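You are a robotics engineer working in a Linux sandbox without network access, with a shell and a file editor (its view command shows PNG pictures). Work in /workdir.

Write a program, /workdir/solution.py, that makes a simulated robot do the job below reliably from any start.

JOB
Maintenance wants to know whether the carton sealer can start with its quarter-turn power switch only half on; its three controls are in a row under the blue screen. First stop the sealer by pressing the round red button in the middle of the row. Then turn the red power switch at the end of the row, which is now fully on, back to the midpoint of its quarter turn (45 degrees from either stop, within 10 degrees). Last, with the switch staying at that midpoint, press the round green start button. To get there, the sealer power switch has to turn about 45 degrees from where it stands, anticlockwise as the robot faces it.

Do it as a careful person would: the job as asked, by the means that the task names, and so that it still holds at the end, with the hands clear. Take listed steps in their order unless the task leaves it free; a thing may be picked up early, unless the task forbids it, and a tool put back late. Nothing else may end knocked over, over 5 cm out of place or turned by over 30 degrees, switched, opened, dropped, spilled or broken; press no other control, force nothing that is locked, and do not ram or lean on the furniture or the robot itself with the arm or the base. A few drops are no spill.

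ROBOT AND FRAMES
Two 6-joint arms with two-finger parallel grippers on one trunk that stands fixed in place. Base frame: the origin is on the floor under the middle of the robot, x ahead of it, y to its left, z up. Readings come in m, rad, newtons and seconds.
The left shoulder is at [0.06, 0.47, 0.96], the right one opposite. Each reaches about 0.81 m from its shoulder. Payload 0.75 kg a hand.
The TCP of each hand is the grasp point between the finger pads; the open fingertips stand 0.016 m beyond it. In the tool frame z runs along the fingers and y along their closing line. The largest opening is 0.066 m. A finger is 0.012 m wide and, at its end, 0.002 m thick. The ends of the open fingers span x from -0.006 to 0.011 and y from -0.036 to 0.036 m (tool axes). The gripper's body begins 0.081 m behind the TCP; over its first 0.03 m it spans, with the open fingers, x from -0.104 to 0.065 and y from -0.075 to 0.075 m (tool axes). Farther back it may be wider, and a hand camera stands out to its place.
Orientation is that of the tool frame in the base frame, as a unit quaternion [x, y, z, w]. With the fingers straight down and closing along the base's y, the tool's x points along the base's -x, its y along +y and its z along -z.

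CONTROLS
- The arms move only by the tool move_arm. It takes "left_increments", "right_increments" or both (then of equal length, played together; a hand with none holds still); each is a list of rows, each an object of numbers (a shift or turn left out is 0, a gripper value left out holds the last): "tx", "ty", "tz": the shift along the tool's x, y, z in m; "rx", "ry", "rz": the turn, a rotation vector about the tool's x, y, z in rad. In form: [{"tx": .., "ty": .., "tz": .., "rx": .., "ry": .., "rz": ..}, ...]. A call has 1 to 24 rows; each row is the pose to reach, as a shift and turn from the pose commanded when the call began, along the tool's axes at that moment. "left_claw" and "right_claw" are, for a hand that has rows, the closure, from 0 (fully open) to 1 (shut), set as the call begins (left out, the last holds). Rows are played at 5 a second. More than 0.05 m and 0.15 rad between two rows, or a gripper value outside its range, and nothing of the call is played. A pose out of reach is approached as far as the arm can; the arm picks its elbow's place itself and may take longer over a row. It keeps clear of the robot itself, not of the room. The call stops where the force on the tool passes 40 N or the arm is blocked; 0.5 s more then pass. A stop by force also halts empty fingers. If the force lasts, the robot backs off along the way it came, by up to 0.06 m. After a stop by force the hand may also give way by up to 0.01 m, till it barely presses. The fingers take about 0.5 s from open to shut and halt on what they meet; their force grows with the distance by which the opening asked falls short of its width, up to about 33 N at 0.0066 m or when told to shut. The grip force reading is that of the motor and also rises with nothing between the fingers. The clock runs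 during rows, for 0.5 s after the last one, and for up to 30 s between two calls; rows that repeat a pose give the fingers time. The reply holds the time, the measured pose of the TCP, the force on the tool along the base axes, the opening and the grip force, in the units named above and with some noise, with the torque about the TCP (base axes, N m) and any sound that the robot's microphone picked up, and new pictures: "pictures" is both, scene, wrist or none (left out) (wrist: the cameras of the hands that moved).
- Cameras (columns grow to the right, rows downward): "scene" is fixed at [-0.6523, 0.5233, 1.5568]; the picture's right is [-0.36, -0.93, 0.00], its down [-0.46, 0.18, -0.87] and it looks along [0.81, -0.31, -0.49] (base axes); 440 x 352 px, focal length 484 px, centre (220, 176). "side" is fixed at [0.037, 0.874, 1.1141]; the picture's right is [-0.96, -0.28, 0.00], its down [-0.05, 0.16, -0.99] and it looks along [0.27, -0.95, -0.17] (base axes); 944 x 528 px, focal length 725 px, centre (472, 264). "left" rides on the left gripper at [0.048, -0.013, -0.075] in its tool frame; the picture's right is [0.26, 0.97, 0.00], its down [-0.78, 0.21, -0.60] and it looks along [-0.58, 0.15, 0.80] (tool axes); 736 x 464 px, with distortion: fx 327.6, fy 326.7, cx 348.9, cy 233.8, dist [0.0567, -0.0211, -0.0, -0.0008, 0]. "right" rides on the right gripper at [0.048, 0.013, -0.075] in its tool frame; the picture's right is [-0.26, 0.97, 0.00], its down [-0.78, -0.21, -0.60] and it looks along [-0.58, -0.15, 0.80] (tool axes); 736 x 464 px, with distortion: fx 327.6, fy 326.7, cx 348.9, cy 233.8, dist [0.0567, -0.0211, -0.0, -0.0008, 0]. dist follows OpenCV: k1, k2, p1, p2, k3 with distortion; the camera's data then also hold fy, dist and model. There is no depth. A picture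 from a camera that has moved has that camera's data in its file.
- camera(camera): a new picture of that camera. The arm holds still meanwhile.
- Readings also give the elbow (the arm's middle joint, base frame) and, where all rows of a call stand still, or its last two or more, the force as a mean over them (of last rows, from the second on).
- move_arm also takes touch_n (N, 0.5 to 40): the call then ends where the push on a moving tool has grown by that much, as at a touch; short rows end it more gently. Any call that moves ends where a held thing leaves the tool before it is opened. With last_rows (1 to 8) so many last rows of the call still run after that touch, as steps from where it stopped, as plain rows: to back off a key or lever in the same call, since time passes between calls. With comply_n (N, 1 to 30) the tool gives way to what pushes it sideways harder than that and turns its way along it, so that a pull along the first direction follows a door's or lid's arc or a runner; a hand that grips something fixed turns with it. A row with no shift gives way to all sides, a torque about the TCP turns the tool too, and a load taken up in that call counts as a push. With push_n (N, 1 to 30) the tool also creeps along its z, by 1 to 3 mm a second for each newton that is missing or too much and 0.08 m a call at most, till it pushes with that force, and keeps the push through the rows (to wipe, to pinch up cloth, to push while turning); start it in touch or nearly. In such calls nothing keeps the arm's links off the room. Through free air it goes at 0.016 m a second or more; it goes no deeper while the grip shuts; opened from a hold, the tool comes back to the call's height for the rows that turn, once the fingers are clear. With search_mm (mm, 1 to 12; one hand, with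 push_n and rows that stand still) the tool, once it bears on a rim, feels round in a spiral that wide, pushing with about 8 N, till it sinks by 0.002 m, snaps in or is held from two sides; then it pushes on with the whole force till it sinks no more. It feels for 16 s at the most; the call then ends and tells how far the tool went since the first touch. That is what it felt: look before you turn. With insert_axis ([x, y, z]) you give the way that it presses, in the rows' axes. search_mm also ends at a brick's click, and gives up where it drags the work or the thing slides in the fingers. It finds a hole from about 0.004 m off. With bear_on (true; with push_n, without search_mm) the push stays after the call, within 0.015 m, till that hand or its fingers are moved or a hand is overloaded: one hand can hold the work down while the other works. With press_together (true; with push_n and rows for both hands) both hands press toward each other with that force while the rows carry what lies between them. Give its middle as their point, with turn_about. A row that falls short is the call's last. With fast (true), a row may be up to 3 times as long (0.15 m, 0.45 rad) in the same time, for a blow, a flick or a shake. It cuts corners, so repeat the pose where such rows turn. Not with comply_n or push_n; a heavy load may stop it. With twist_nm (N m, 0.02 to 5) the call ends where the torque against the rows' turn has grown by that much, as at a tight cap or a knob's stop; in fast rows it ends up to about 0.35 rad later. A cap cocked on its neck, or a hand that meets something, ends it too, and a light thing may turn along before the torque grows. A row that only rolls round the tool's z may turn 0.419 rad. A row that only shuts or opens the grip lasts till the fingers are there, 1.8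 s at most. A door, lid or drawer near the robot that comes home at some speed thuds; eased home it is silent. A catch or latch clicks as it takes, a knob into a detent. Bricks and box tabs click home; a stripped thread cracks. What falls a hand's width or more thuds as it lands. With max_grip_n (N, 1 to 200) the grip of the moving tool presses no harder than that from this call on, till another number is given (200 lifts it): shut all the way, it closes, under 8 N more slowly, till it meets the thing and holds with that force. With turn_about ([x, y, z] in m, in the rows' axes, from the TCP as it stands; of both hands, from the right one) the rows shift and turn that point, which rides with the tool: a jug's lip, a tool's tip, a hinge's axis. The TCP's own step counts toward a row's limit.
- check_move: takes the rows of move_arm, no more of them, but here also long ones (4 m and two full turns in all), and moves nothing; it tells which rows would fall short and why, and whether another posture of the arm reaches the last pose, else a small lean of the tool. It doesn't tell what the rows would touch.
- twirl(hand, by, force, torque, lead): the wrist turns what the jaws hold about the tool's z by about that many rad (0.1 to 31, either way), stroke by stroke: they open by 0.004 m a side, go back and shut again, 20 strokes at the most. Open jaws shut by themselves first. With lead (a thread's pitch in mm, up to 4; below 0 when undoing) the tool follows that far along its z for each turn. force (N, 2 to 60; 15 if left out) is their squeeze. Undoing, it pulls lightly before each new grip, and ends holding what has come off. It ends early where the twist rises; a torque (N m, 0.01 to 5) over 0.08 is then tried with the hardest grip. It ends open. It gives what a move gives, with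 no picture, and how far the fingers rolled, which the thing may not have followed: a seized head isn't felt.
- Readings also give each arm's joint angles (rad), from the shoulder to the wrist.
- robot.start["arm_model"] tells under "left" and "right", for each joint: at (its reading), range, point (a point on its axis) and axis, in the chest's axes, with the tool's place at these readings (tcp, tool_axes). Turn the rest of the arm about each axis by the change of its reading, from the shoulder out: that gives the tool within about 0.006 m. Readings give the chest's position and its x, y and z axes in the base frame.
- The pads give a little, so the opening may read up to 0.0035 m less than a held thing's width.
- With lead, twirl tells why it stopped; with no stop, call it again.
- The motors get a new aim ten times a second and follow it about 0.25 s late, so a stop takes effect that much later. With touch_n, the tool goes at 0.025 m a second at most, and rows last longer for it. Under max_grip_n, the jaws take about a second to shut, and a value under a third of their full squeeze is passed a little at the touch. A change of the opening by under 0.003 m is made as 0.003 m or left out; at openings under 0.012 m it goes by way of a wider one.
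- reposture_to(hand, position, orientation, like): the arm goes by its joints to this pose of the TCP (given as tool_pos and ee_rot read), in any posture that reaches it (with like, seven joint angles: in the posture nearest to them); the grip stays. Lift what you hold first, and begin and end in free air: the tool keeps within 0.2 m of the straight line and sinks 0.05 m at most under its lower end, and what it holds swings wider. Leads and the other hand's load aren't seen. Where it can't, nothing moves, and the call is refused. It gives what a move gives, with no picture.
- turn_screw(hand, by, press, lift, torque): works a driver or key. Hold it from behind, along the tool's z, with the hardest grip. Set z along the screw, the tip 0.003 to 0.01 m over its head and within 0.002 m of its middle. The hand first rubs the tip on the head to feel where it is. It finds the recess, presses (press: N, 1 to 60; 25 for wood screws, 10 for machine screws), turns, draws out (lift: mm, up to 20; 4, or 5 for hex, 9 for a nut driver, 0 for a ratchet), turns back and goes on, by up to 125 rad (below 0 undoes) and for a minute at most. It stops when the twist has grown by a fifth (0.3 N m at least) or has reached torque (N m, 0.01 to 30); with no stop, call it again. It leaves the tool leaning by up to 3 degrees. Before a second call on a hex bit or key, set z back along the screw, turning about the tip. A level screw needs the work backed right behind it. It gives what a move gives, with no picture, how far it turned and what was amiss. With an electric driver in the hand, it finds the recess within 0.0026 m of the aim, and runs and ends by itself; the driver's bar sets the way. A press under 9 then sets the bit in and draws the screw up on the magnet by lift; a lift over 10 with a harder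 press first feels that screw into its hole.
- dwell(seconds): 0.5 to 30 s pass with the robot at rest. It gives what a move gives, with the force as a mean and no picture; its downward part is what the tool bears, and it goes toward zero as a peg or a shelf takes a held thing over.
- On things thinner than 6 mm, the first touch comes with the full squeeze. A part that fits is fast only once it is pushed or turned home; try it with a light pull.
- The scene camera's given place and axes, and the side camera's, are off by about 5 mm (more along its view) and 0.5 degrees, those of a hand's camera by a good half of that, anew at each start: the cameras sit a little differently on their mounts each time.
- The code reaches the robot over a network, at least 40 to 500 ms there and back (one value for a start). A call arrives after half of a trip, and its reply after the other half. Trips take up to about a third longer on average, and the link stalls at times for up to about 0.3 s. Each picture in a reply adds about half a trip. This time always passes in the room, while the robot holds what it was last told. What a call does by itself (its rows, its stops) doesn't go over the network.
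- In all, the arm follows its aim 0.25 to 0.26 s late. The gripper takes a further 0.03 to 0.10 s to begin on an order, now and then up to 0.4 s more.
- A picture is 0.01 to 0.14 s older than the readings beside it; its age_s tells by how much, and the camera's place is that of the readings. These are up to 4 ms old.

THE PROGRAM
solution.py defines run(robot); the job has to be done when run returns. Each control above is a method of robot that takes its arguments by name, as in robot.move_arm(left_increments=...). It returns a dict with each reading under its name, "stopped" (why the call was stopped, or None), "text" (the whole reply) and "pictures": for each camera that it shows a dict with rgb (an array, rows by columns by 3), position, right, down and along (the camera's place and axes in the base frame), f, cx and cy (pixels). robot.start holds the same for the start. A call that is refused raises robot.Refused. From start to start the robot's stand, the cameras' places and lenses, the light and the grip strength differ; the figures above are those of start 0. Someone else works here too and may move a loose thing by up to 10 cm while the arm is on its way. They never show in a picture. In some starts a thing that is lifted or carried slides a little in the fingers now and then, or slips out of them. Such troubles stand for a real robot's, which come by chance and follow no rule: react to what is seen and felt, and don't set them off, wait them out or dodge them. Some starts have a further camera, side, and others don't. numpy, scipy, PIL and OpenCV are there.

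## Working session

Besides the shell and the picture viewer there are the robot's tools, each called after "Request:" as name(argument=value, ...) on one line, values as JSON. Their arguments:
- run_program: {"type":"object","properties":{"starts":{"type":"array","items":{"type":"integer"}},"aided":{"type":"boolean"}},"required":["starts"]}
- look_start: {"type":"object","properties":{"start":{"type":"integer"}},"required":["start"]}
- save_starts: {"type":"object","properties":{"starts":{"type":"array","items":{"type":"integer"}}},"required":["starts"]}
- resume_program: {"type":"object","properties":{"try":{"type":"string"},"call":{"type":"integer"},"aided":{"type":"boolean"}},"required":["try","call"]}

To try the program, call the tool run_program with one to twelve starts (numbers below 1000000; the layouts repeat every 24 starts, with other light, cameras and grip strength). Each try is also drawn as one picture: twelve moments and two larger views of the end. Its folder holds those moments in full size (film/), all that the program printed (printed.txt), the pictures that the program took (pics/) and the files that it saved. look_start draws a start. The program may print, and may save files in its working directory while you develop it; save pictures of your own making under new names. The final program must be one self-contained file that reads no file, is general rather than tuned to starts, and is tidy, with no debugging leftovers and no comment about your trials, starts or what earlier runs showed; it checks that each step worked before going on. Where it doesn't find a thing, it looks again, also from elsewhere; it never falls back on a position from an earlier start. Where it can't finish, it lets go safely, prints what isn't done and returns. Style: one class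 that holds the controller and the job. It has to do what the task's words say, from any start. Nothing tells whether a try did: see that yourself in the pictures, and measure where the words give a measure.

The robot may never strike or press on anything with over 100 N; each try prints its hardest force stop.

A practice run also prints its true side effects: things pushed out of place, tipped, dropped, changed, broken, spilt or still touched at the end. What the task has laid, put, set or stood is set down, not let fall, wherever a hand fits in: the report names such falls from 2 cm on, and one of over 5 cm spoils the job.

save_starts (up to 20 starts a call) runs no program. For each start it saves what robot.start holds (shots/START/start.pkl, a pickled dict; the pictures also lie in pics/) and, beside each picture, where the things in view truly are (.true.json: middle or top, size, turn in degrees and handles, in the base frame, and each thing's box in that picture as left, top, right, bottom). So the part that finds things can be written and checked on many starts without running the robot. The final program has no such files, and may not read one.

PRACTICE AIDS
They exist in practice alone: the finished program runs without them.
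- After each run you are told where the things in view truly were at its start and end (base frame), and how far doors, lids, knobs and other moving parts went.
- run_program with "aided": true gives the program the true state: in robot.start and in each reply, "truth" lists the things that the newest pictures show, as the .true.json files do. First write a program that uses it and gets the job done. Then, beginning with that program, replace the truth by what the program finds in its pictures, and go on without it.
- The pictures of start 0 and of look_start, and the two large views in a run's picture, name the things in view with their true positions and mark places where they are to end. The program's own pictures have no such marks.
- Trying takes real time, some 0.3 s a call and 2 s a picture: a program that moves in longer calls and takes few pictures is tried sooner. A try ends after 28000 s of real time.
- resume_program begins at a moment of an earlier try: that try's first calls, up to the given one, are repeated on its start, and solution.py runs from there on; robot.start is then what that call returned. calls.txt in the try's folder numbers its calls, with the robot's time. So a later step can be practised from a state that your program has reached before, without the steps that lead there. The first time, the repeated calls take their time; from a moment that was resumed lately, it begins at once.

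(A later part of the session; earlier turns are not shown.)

Request:
run_program(starts=[99,178,169])

```text
start 99: the program ran to its end; ended at 131 s after 107 calls; force stops 0; side effects: none; picture: runs/041_start99/film.png
truly, at the start (base frame, m): sealer stop button middle [0.359, 0.265, 0.885], slid to -0.0 (shut 0.0, open 0.004); sealer power switch middle [0.355, 0.158, 0.885], turned to 90.0 degrees (shut 0.0, open 90.0); sealer start button middle [0.359, 0.368, 0.885], slid to -0.0 (shut 0.0, open 0.004)
truly, at the end (base frame, m): sealer stop button middle [0.359, 0.265, 0.885], slid to -0.0 (shut 0.0, open 0.004); sealer power switch middle [0.355, 0.158, 0.885], turned to 45.3 degrees (shut 0.0, open 90.0); sealer start button middle [0.359, 0.368, 0.885], slid to -0.0 (shut 0.0, open 0.004)
truly, parts that move: sealer stop button slides from 0 (shut) to 4 (open) mm: -0 at the start, -0 to 4 on the way, -0 at the end; sealer power switch turns from 0 (shut) to 90 (open) degrees: 90 at the start, 45.3 to 90 on the way, 45.3 at the end; sealer start button slides from 0 (shut) to 4 (open) mm: -0 at the start, -0 to 4 on the way, -0 at the end
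The stop button clicked.
The switch stands 44.6 degrees back from fully on.
The start button clicked.
The switch stands 44.8 degrees back from fully on.
Done: sealer stopped, power switch half on, START pressed.
panel [0.351 0.252 0.889] [-0.019 -0.03   0.012]

start 178: the program ran to its end; ended at 145 s after 109 calls; force stops 0; side effects: none; picture: runs/041_start178/film.png
truly, at the start (base frame, m): sealer stop button middle [0.309, 0.315, 0.885], slid to -0.0 (shut 0.0, open 0.004); sealer power switch middle [0.305, 0.208, 0.885], turned to 90.0 degrees (shut 0.0, open 90.0); sealer start button middle [0.309, 0.418, 0.885], slid to -0.0 (shut 0.0, open 0.004)
truly, at the end (base frame, m): sealer stop button middle [0.309, 0.315, 0.885], slid to -0.0 (shut 0.0, open 0.004); sealer power switch middle [0.305, 0.208, 0.885], turned to 44.9 degrees (shut 0.0, open 90.0); sealer start button middle [0.309, 0.418, 0.885], slid to -0.0 (shut 0.0, open 0.004)
truly, parts that move: sealer stop button slides from 0 (shut) to 4 (open) mm: -0 at the start, -0 to 4 on the way, -0 at the end; sealer power switch turns from 0 (shut) to 90 (open) degrees: 90 at the start, 44.9 to 90 on the way, 44.9 at the end; sealer start button slides from 0 (shut) to 4 (open) mm: -0 at the start, -0 to 4 on the way, -0 at the end
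The stop button clicked.
The switch stands 45.2 degrees back from fully on.
The start button clicked.
The switch stands 45.0 degrees back from fully on.
Done: sealer stopped, power switch half on, START pressed.
panel [0.318 0.325 0.907] [-0.009 -0.003  0.028]

start 169: the program ran to its end; ended at 130 s after 96 calls; force stops 0; side effects: none; picture: runs/041_start169/film.png
truly, at the start (base frame, m): sealer stop button middle [0.309, 0.315, 0.885], slid to -0.0 (shut 0.0, open 0.004); sealer power switch middle [0.305, 0.208, 0.885], turned to 90.0 degrees (shut 0.0, open 90.0); sealer start button middle [0.309, 0.418, 0.885], slid to -0.0 (shut 0.0, open 0.004)
truly, at the end (base frame, m): sealer stop button middle [0.309, 0.315, 0.885], slid to -0.0 (shut 0.0, open 0.004); sealer power switch middle [0.305, 0.208, 0.885], turned to 44.7 degrees (shut 0.0, open 90.0); sealer start button middle [0.309, 0.418, 0.885], slid to -0.0 (shut 0.0, open 0.004)
truly, parts that move: sealer stop button slides from 0 (shut) to 4 (open) mm: -0 at the start, -0 to 4 on the way, -0 at the end; sealer power switch turns from 0 (shut) to 90 (open) degrees: 90 at the start, 44.7 to 90 on the way, 44.7 at the end; sealer start button slides from 0 (shut) to 4 (open) mm: -0 at the start, -0 to 4 on the way, -0 at the end
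The stop button clicked.
The switch stands 45.6 degrees back from fully on.
The start button clicked.
The switch stands 45.5 degrees back from fully on.
Done: sealer stopped, power switch half on, START pressed.
panel [0.314 0.355 0.926] [-0.004  0.037  0.041]
```

```bash
cd /workdir; cp sealer.py solution.py; python3 - <<'E'
import ast,re
src=open('solution.py').read();t=ast.parse(src)
defs=[n.name for n in ast.walk(t) if isinstance(n,(ast.FunctionDef,ast.ClassDef))]
for n in t.body:
    if isinstance(n,ast.Assign):
        defs+=[x.id for tg in n.targets for x in ast.walk(tg) if isinstance(x,ast.Name)]
    if isinstance(n,(ast.Import,ast.ImportFrom)): defs+=[a.asname or a.name for a in n.names]
print('unused:',[d for d in defs if len(re.findall(r'\b'+d+r'\b',src))<2])
print('file io:',re.findall(r'open\(|imwrite|imread|pickle|truth|\.save',src))
print('max line',max(map(len,src.splitlines())),'classes',[n.name for n in t.body if isinstance(n,ast.ClassDef)])
E
md5sum solution.py sealer.py
```

```text
unused: ['__init__']
file io: []
max line 114 classes ['Failed', 'SealerJob']
9d47509c3fb5556662a2102ccab3f6f4  solution.py
9d47509c3fb5556662a2102ccab3f6f4  sealer.py
```

Request:
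run_program(starts=[802511,47713,635290,908142,356777,129384,740956,518203,284661,973018,66429,491835])

```text
start 802511: the program ran to its end; ended at 125 s after 91 calls; force stops 0; side effects: none; picture: runs/042_start802511/film.png
truly, at the start (base frame, m): sealer stop button middle [0.477, -0.031, 0.885], slid to -0.0 (shut 0.0, open 0.004); sealer power switch middle [0.398, -0.104, 0.885], turned to 90.0 degrees (shut 0.0, open 90.0); sealer start button middle [0.549, 0.042, 0.885], slid to -0.0 (shut 0.0, open 0.004)
truly, at the end (base frame, m): sealer stop button middle [0.477, -0.031, 0.885], slid to -0.0 (shut 0.0, open 0.004); sealer power switch middle [0.398, -0.104, 0.885], turned to 44.8 degrees (shut 0.0, open 90.0); sealer start button middle [0.549, 0.042, 0.885], slid to -0.0 (shut 0.0, open 0.004)
truly, parts that move: sealer stop button slides from 0 (shut) to 4 (open) mm: -0 at the start, -0 to 4 on the way, -0 at the end; sealer power switch turns from 0 (shut) to 90 (open) degrees: 90 at the start, 44.8 to 90 on the way, 44.8 at the end; sealer start button slides from 0 (shut) to 4 (open) mm: -0 at the start, -0 to 4 on the way, -0 at the end
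The stop button clicked.
The switch stands 45.3 degrees back from fully on.
The start button clicked.
The switch stands 45.1 degrees back from fully on.
Done: sealer stopped, power switch half on, START pressed.

start 47713: the program ran to its end; ended at 113 s after 91 calls; force stops 0; side effects: none; picture: runs/042_start47713/film.png
truly, at the start (base frame, m): sealer stop button middle [0.309, 0.315, 0.885], slid to -0.0 (shut 0.0, open 0.004); sealer power switch middle [0.305, 0.208, 0.885], turned to 90.0 degrees (shut 0.0, open 90.0); sealer start button middle [0.309, 0.418, 0.885], slid to -0.0 (shut 0.0, open 0.004)
truly, at the end (base frame, m): sealer stop button middle [0.309, 0.315, 0.885], slid to -0.0 (shut 0.0, open 0.004); sealer power switch middle [0.305, 0.208, 0.885], turned to 44.6 degrees (shut 0.0, open 90.0); sealer start button middle [0.309, 0.418, 0.885], slid to -0.0 (shut 0.0, open 0.004)
truly, parts that move: sealer stop button slides from 0 (shut) to 4 (open) mm: -0 at the start, -0 to 4 on the way, -0 at the end; sealer power switch turns from 0 (shut) to 90 (open) degrees: 90 at the start, 44.6 to 90 on the way, 44.6 at the end; sealer start button slides from 0 (shut) to 4 (open) mm: -0 at the start, -0 to 4 on the way, -0 at the end
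The stop button clicked.
The switch stands 45.1 degrees back from fully on.
The start button clicked.
The switch stands 45.2 degrees back from fully on.
Done: sealer stopped, power switch half on, START pressed.

start 635290: the program ran to its end; ended at 108 s after 93 calls; force stops 0; side effects: none; picture: runs/042_start635290/film.png
truly, at the start (base frame, m): sealer stop button middle [0.309, 0.315, 0.885], slid to -0.0 (shut 0.0, open 0.004); sealer power switch middle [0.305, 0.208, 0.885], turned to 90.0 degrees (shut 0.0, open 90.0); sealer start button middle [0.309, 0.418, 0.885], slid to -0.0 (shut 0.0, open 0.004)
truly, at the end (base frame, m): sealer stop button middle [0.309, 0.315, 0.885], slid to -0.0 (shut 0.0, open 0.004); sealer power switch middle [0.305, 0.208, 0.885], turned to 45.1 degrees (shut 0.0, open 90.0); sealer start button middle [0.309, 0.418, 0.885], slid to -0.0 (shut 0.0, open 0.004)
truly, parts that move: sealer stop button slides from 0 (shut) to 4 (open) mm: -0 at the start, -0 to 4 on the way, -0 at the end; sealer power switch turns from 0 (shut) to 90 (open) degrees: 90 at the start, 45.1 to 90 on the way, 45.1 at the end; sealer start button slides from 0 (shut) to 4 (open) mm: -0 at the start, -0 to 4 on the way, -0 at the end
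The stop button clicked.
The switch stands 44.9 degrees back from fully on.
The start button clicked.
The switch stands 44.9 degrees back from fully on.
Done: sealer stopped, power switch half on, START pressed.

start 908142: the program ran to its end; ended at 138 s after 101 calls; force stops 0; side effects: none; picture: runs/042_start908142/film.png
truly, at the start (base frame, m): sealer stop button middle [0.359, 0.265, 0.885], slid to -0.0 (shut 0.0, open 0.004); sealer power switch middle [0.355, 0.158, 0.885], turned to 90.0 degrees (shut 0.0, open 90.0); sealer start button middle [0.359, 0.368, 0.885], slid to -0.0 (shut 0.0, open 0.004)
truly, at the end (base frame, m): sealer stop button middle [0.359, 0.265, 0.885], slid to -0.0 (shut 0.0, open 0.004); sealer power switch middle [0.355, 0.158, 0.885], turned to 45.5 degrees (shut 0.0, open 90.0); sealer start button middle [0.359, 0.368, 0.885], slid to -0.0 (shut 0.0, open 0.004)
truly, parts that move: sealer stop button slides from 0 (shut) to 4 (open) mm: -0 at the start, -0 to 4 on the way, -0 at the end; sealer power switch turns from 0 (shut) to 90 (open) degrees: 90 at the start, 45.5 to 90 on the way, 45.5 at the end; sealer start button slides from 0 (shut) to 4 (open) mm: -0 at the start, -0 to 4 on the way, -0 at the end
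The stop button clicked.
The switch stands 44.5 degrees back from fully on.
The start button clicked.
The switch stands 44.2 degrees back from fully on.
Done: sealer stopped, power switch half on, START pressed.

start 356777: the program ran to its end; ended at 141 s after 90 calls; force stops 0; side effects: none; picture: runs/042_start356777/film.png
truly, at the start (base frame, m): sealer stop button middle [0.309, 0.315, 0.885], slid to -0.0 (shut 0.0, open 0.004); sealer power switch middle [0.305, 0.208, 0.885], turned to 90.0 degrees (shut 0.0, open 90.0); sealer start button middle [0.309, 0.418, 0.885], slid to -0.0 (shut 0.0, open 0.004)
truly, at the end (base frame, m): sealer stop button middle [0.309, 0.315, 0.885], slid to -0.0 (shut 0.0, open 0.004); sealer power switch middle [0.305, 0.208, 0.885], turned to 45.6 degrees (shut 0.0, open 90.0); sealer start button middle [0.309, 0.418, 0.885], slid to -0.0 (shut 0.0, open 0.004)
truly, parts that move: sealer stop button slides from 0 (shut) to 4 (open) mm: -0 at the start, -0 to 4 on the way, -0 at the end; sealer power switch turns from 0 (shut) to 90 (open) degrees: 90 at the start, 45.6 to 90 on the way, 45.6 at the end; sealer start button slides from 0 (shut) to 4 (open) mm: -0 at the start, -0 to 4 on the way, -0 at the end
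The stop button clicked.
The switch stands 44.3 degrees back from fully on.
The start button clicked.
The switch stands 44.4 degrees back from fully on.
Done: sealer stopped, power switch half on, START pressed.

start 129384: the program ran to its end; ended at 125 s after 92 calls; force stops 0; side effects: none; picture: runs/042_start129384/film.png
truly, at the start (base frame, m): sealer stop button middle [0.359, 0.265, 0.885], slid to -0.0 (shut 0.0, open 0.004); sealer power switch middle [0.355, 0.158, 0.885], turned to 90.0 degrees (shut 0.0, open 90.0); sealer start button middle [0.359, 0.368, 0.885], slid to -0.0 (shut 0.0, open 0.004)
truly, at the end (base frame, m): sealer stop button middle [0.359, 0.265, 0.885], slid to -0.0 (shut 0.0, open 0.004); sealer power switch middle [0.355, 0.158, 0.885], turned to 43.7 degrees (shut 0.0, open 90.0); sealer start button middle [0.359, 0.368, 0.885], slid to -0.0 (shut 0.0, open 0.004)
truly, parts that move: sealer stop button slides from 0 (shut) to 4 (open) mm: -0 at the start, -0 to 4 on the way, -0 at the end; sealer power switch turns from 0 (shut) to 90 (open) degrees: 90 at the start, 43.7 to 90 on the way, 43.7 at the end; sealer start button slides from 0 (shut) to 4 (open) mm: -0 at the start, -0 to 4 on the way, -0 at the end
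The stop button clicked.
The switch stands 46.4 degrees back from fully on.
The start button clicked.
The switch stands 46.4 degrees back from fully on.
Done: sealer stopped, power switch half on, START pressed.

start 740956: the program ran to its end; ended at 114 s after 93 calls; force stops 0; side effects: none; picture: runs/042_start740956/film.png
truly, at the start (base frame, m): sealer stop button middle [0.309, 0.315, 0.885], slid to -0.0 (shut 0.0, open 0.004); sealer power switch middle [0.305, 0.208, 0.885], turned to 90.0 degrees (shut 0.0, open 90.0); sealer start button middle [0.309, 0.418, 0.885], slid to -0.0 (shut 0.0, open 0.004)
truly, at the end (base frame, m): sealer stop button middle [0.309, 0.315, 0.885], slid to -0.0 (shut 0.0, open 0.004); sealer power switch middle [0.305, 0.208, 0.885], turned to 46.1 degrees (shut 0.0, open 90.0); sealer start button middle [0.309, 0.418, 0.885], slid to -0.0 (shut 0.0, open 0.004)
truly, parts that move: sealer stop button slides from 0 (shut) to 4 (open) mm: -0 at the start, -0 to 4 on the way, -0 at the end; sealer power switch turns from 0 (shut) to 90 (open) degrees: 90 at the start, 46.1 to 90 on the way, 46.1 at the end; sealer start button slides from 0 (shut) to 4 (open) mm: -0 at the start, -0 to 4 on the way, -0 at the end
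The stop button clicked.
The switch stands 43.7 degrees back from fully on.
The start button clicked.
The switch stands 43.8 degrees back from fully on.
Done: sealer stopped, power switch half on, START pressed.

start 518203: the program ran to its end; ended at 156 s after 100 calls; force stops 0; side effects: none; picture: runs/042_start518203/film.png
truly, at the start (base frame, m): sealer stop button middle [0.409, 0.065, 0.885], slid to -0.0 (shut 0.0, open 0.004); sealer power switch middle [0.405, -0.042, 0.885], turned to 90.0 degrees (shut 0.0, open 90.0); sealer start button middle [0.409, 0.168, 0.885], slid to -0.0 (shut 0.0, open 0.004)
truly, at the end (base frame, m): sealer stop button middle [0.409, 0.065, 0.885], slid to -0.0 (shut 0.0, open 0.004); sealer power switch middle [0.405, -0.042, 0.885], turned to 45.3 degrees (shut 0.0, open 90.0); sealer start button middle [0.409, 0.168, 0.885], slid to -0.0 (shut 0.0, open 0.004)
truly, parts that move: sealer stop button slides from 0 (shut) to 4 (open) mm: -0 at the start, -0 to 4 on the way, -0 at the end; sealer power switch turns from 0 (shut) to 90 (open) degrees: 90 at the start, 45.3 to 90 on the way, 45.3 at the end; sealer start button slides from 0 (shut) to 4 (open) mm: -0 at the start, -0 to 4 on the way, -0 at the end
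The stop button clicked.
The switch stands 44.6 degrees back from fully on.
The start button clicked.
The switch stands 44.8 degrees back from fully on.
Done: sealer stopped, power switch half on, START pressed.

start 284661: the program ran to its end; ended at 128 s after 90 calls; force stops 0; side effects: none; picture: runs/042_start284661/film.png
truly, at the start (base frame, m): sealer stop button middle [0.477, -0.031, 0.885], slid to -0.0 (shut 0.0, open 0.004); sealer power switch middle [0.398, -0.104, 0.885], turned to 90.0 degrees (shut 0.0, open 90.0); sealer start button middle [0.549, 0.042, 0.885], slid to -0.0 (shut 0.0, open 0.004)
truly, at the end (base frame, m): sealer stop button middle [0.477, -0.031, 0.885], slid to -0.0 (shut 0.0, open 0.004); sealer power switch middle [0.398, -0.104, 0.885], turned to 44.9 degrees (shut 0.0, open 90.0); sealer start button middle [0.549, 0.042, 0.885], slid to -0.0 (shut 0.0, open 0.004)
truly, parts that move: sealer stop button slides from 0 (shut) to 4 (open) mm: -0 at the start, -0 to 4 on the way, -0 at the end; sealer power switch turns from 0 (shut) to 90 (open) degrees: 90 at the start, 44.9 to 90 on the way, 44.9 at the end; sealer start button slides from 0 (shut) to 4 (open) mm: -0 at the start, -0 to 4 on the way, -0 at the end
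The stop button clicked.
The switch stands 45.0 degrees back from fully on.
The start button clicked.
The switch stands 45.3 degrees back from fully on.
Done: sealer stopped, power switch half on, START pressed.

start 973018: the program ran to its end; ended at 152 s after 91 calls; force stops 0; side effects: none; picture: runs/042_start973018/film.png
truly, at the start (base frame, m): sealer stop button middle [0.309, 0.315, 0.885], slid to -0.0 (shut 0.0, open 0.004); sealer power switch middle [0.305, 0.208, 0.885], turned to 90.0 degrees (shut 0.0, open 90.0); sealer start button middle [0.309, 0.418, 0.885], slid to -0.0 (shut 0.0, open 0.004)
truly, at the end (base frame, m): sealer stop button middle [0.309, 0.315, 0.885], slid to -0.0 (shut 0.0, open 0.004); sealer power switch middle [0.305, 0.208, 0.885], turned to 44.6 degrees (shut 0.0, open 90.0); sealer start button middle [0.309, 0.418, 0.885], slid to -0.0 (shut 0.0, open 0.004)
truly, parts that move: sealer stop button slides from 0 (shut) to 4 (open) mm: -0 at the start, -0 to 4 on the way, -0 at the end; sealer power switch turns from 0 (shut) to 90 (open) degrees: 90 at the start, 44.6 to 90 on the way, 44.6 at the end; sealer start button slides from 0 (shut) to 4 (open) mm: -0 at the start, -0 to 4 on the way, -0 at the end
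The stop button clicked.
The switch stands 45.2 degrees back from fully on.
The start button clicked.
The switch stands 45.2 degrees back from fully on.
Done: sealer stopped, power switch half on, START pressed.

start 66429: the program ran to its end; ended at 129 s after 94 calls; force stops 0; side effects: none; picture: runs/042_start66429/film.png
truly, at the start (base frame, m): sealer stop button middle [0.477, -0.031, 0.885], slid to -0.0 (shut 0.0, open 0.004); sealer power switch middle [0.398, -0.104, 0.885], turned to 90.0 degrees (shut 0.0, open 90.0); sealer start button middle [0.549, 0.042, 0.885], slid to -0.0 (shut 0.0, open 0.004)
truly, at the end (base frame, m): sealer stop button middle [0.477, -0.031, 0.885], slid to -0.0 (shut 0.0, open 0.004); sealer power switch middle [0.398, -0.104, 0.885], turned to 44.8 degrees (shut 0.0, open 90.0); sealer start button middle [0.549, 0.042, 0.885], slid to -0.0 (shut 0.0, open 0.004)
truly, parts that move: sealer stop button slides from 0 (shut) to 4 (open) mm: -0 at the start, -0 to 4 on the way, -0 at the end; sealer power switch turns from 0 (shut) to 90 (open) degrees: 90 at the start, 44.8 to 90 on the way, 44.8 at the end; sealer start button slides from 0 (shut) to 4 (open) mm: -0 at the start, -0 to 4 on the way, -0 at the end
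The stop button clicked.
The switch stands 45.3 degrees back from fully on.
The start button clicked.
The switch stands 45.5 degrees back from fully on.
Done: sealer stopped, power switch half on, START pressed.

start 491835: the program ran to its end; ended at 119 s after 88 calls; force stops 0; side effects: none; picture: runs/042_start491835/film.png
truly, at the start (base frame, m): sealer stop button middle [0.359, 0.265, 0.885], slid to -0.0 (shut 0.0, open 0.004); sealer power switch middle [0.355, 0.158, 0.885], turned to 90.0 degrees (shut 0.0, open 90.0); sealer start button middle [0.359, 0.368, 0.885], slid to -0.0 (shut 0.0, open 0.004)
truly, at the end (base frame, m): sealer stop button middle [0.359, 0.265, 0.885], slid to -0.0 (shut 0.0, open 0.004); sealer power switch middle [0.355, 0.158, 0.885], turned to 45.0 degrees (shut 0.0, open 90.0); sealer start button middle [0.359, 0.368, 0.885], slid to -0.0 (shut 0.0, open 0.004)
truly, parts that move: sealer stop button slides from 0 (shut) to 4 (open) mm: -0 at the start, -0 to 4 on the way, -0 at the end; sealer power switch turns from 0 (shut) to 90 (open) degrees: 90 at the start, 45 to 90 on the way, 45 at the end; sealer start button slides from 0 (shut) to 4 (open) mm: -0 at the start, -0 to 4 on the way, -0 at the end
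The stop button clicked.
The switch stands 45.0 degrees back from fully on.
The start button clicked.
The switch stands 45.0 degrees back from fully on.
Done: sealer stopped, power switch half on, START pressed.
```

```bash
cd /workdir; python3 - <<'E'
import glob,cv2,numpy as np
t=[]
for d in sorted(glob.glob('runs/042_start*')):
    f=sorted(glob.glob(d+'/pics/*.png'))[-1]
    im=cv2.resize(cv2.imread(f),(460,290));cv2.putText(im,d[14:],(5,20),0,.6,(0,255,255),2);t.append(im)
cv2.imwrite('z.png',np.vstack([np.hstack(t[k:k+4]) for k in (0,4,8)]))
E
md5sum solution.py sealer.py
```

```text
9d47509c3fb5556662a2102ccab3f6f4  solution.py
9d47509c3fb5556662a2102ccab3f6f4  sealer.py
```

View /workdir/z.png

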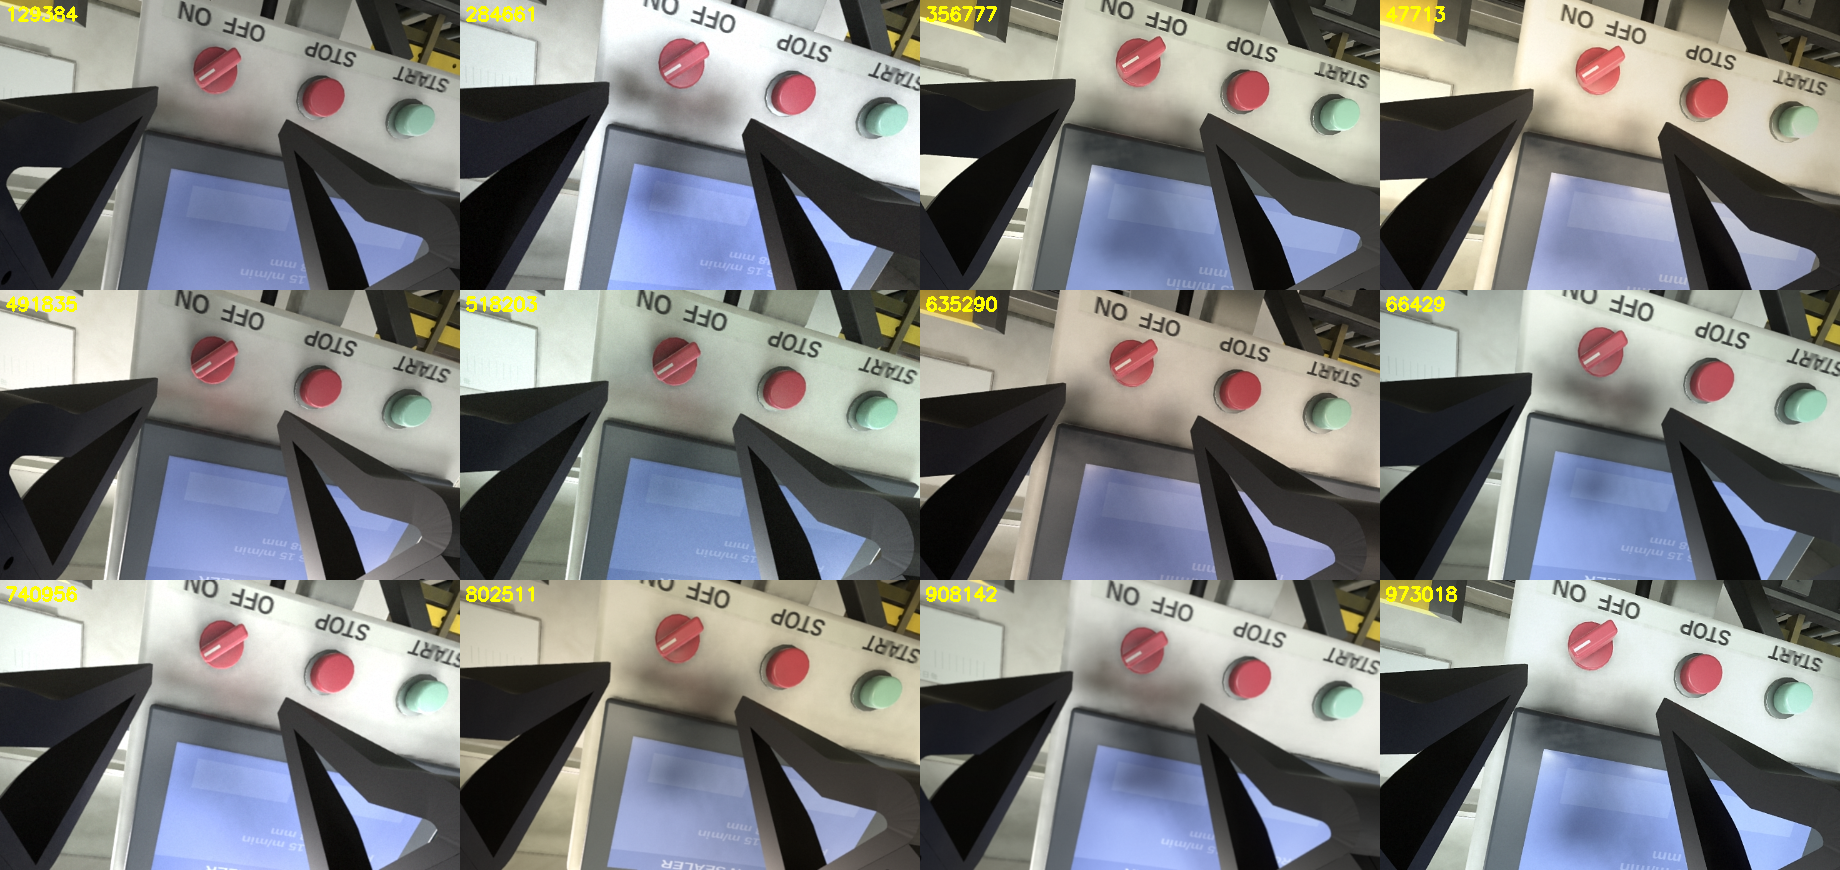

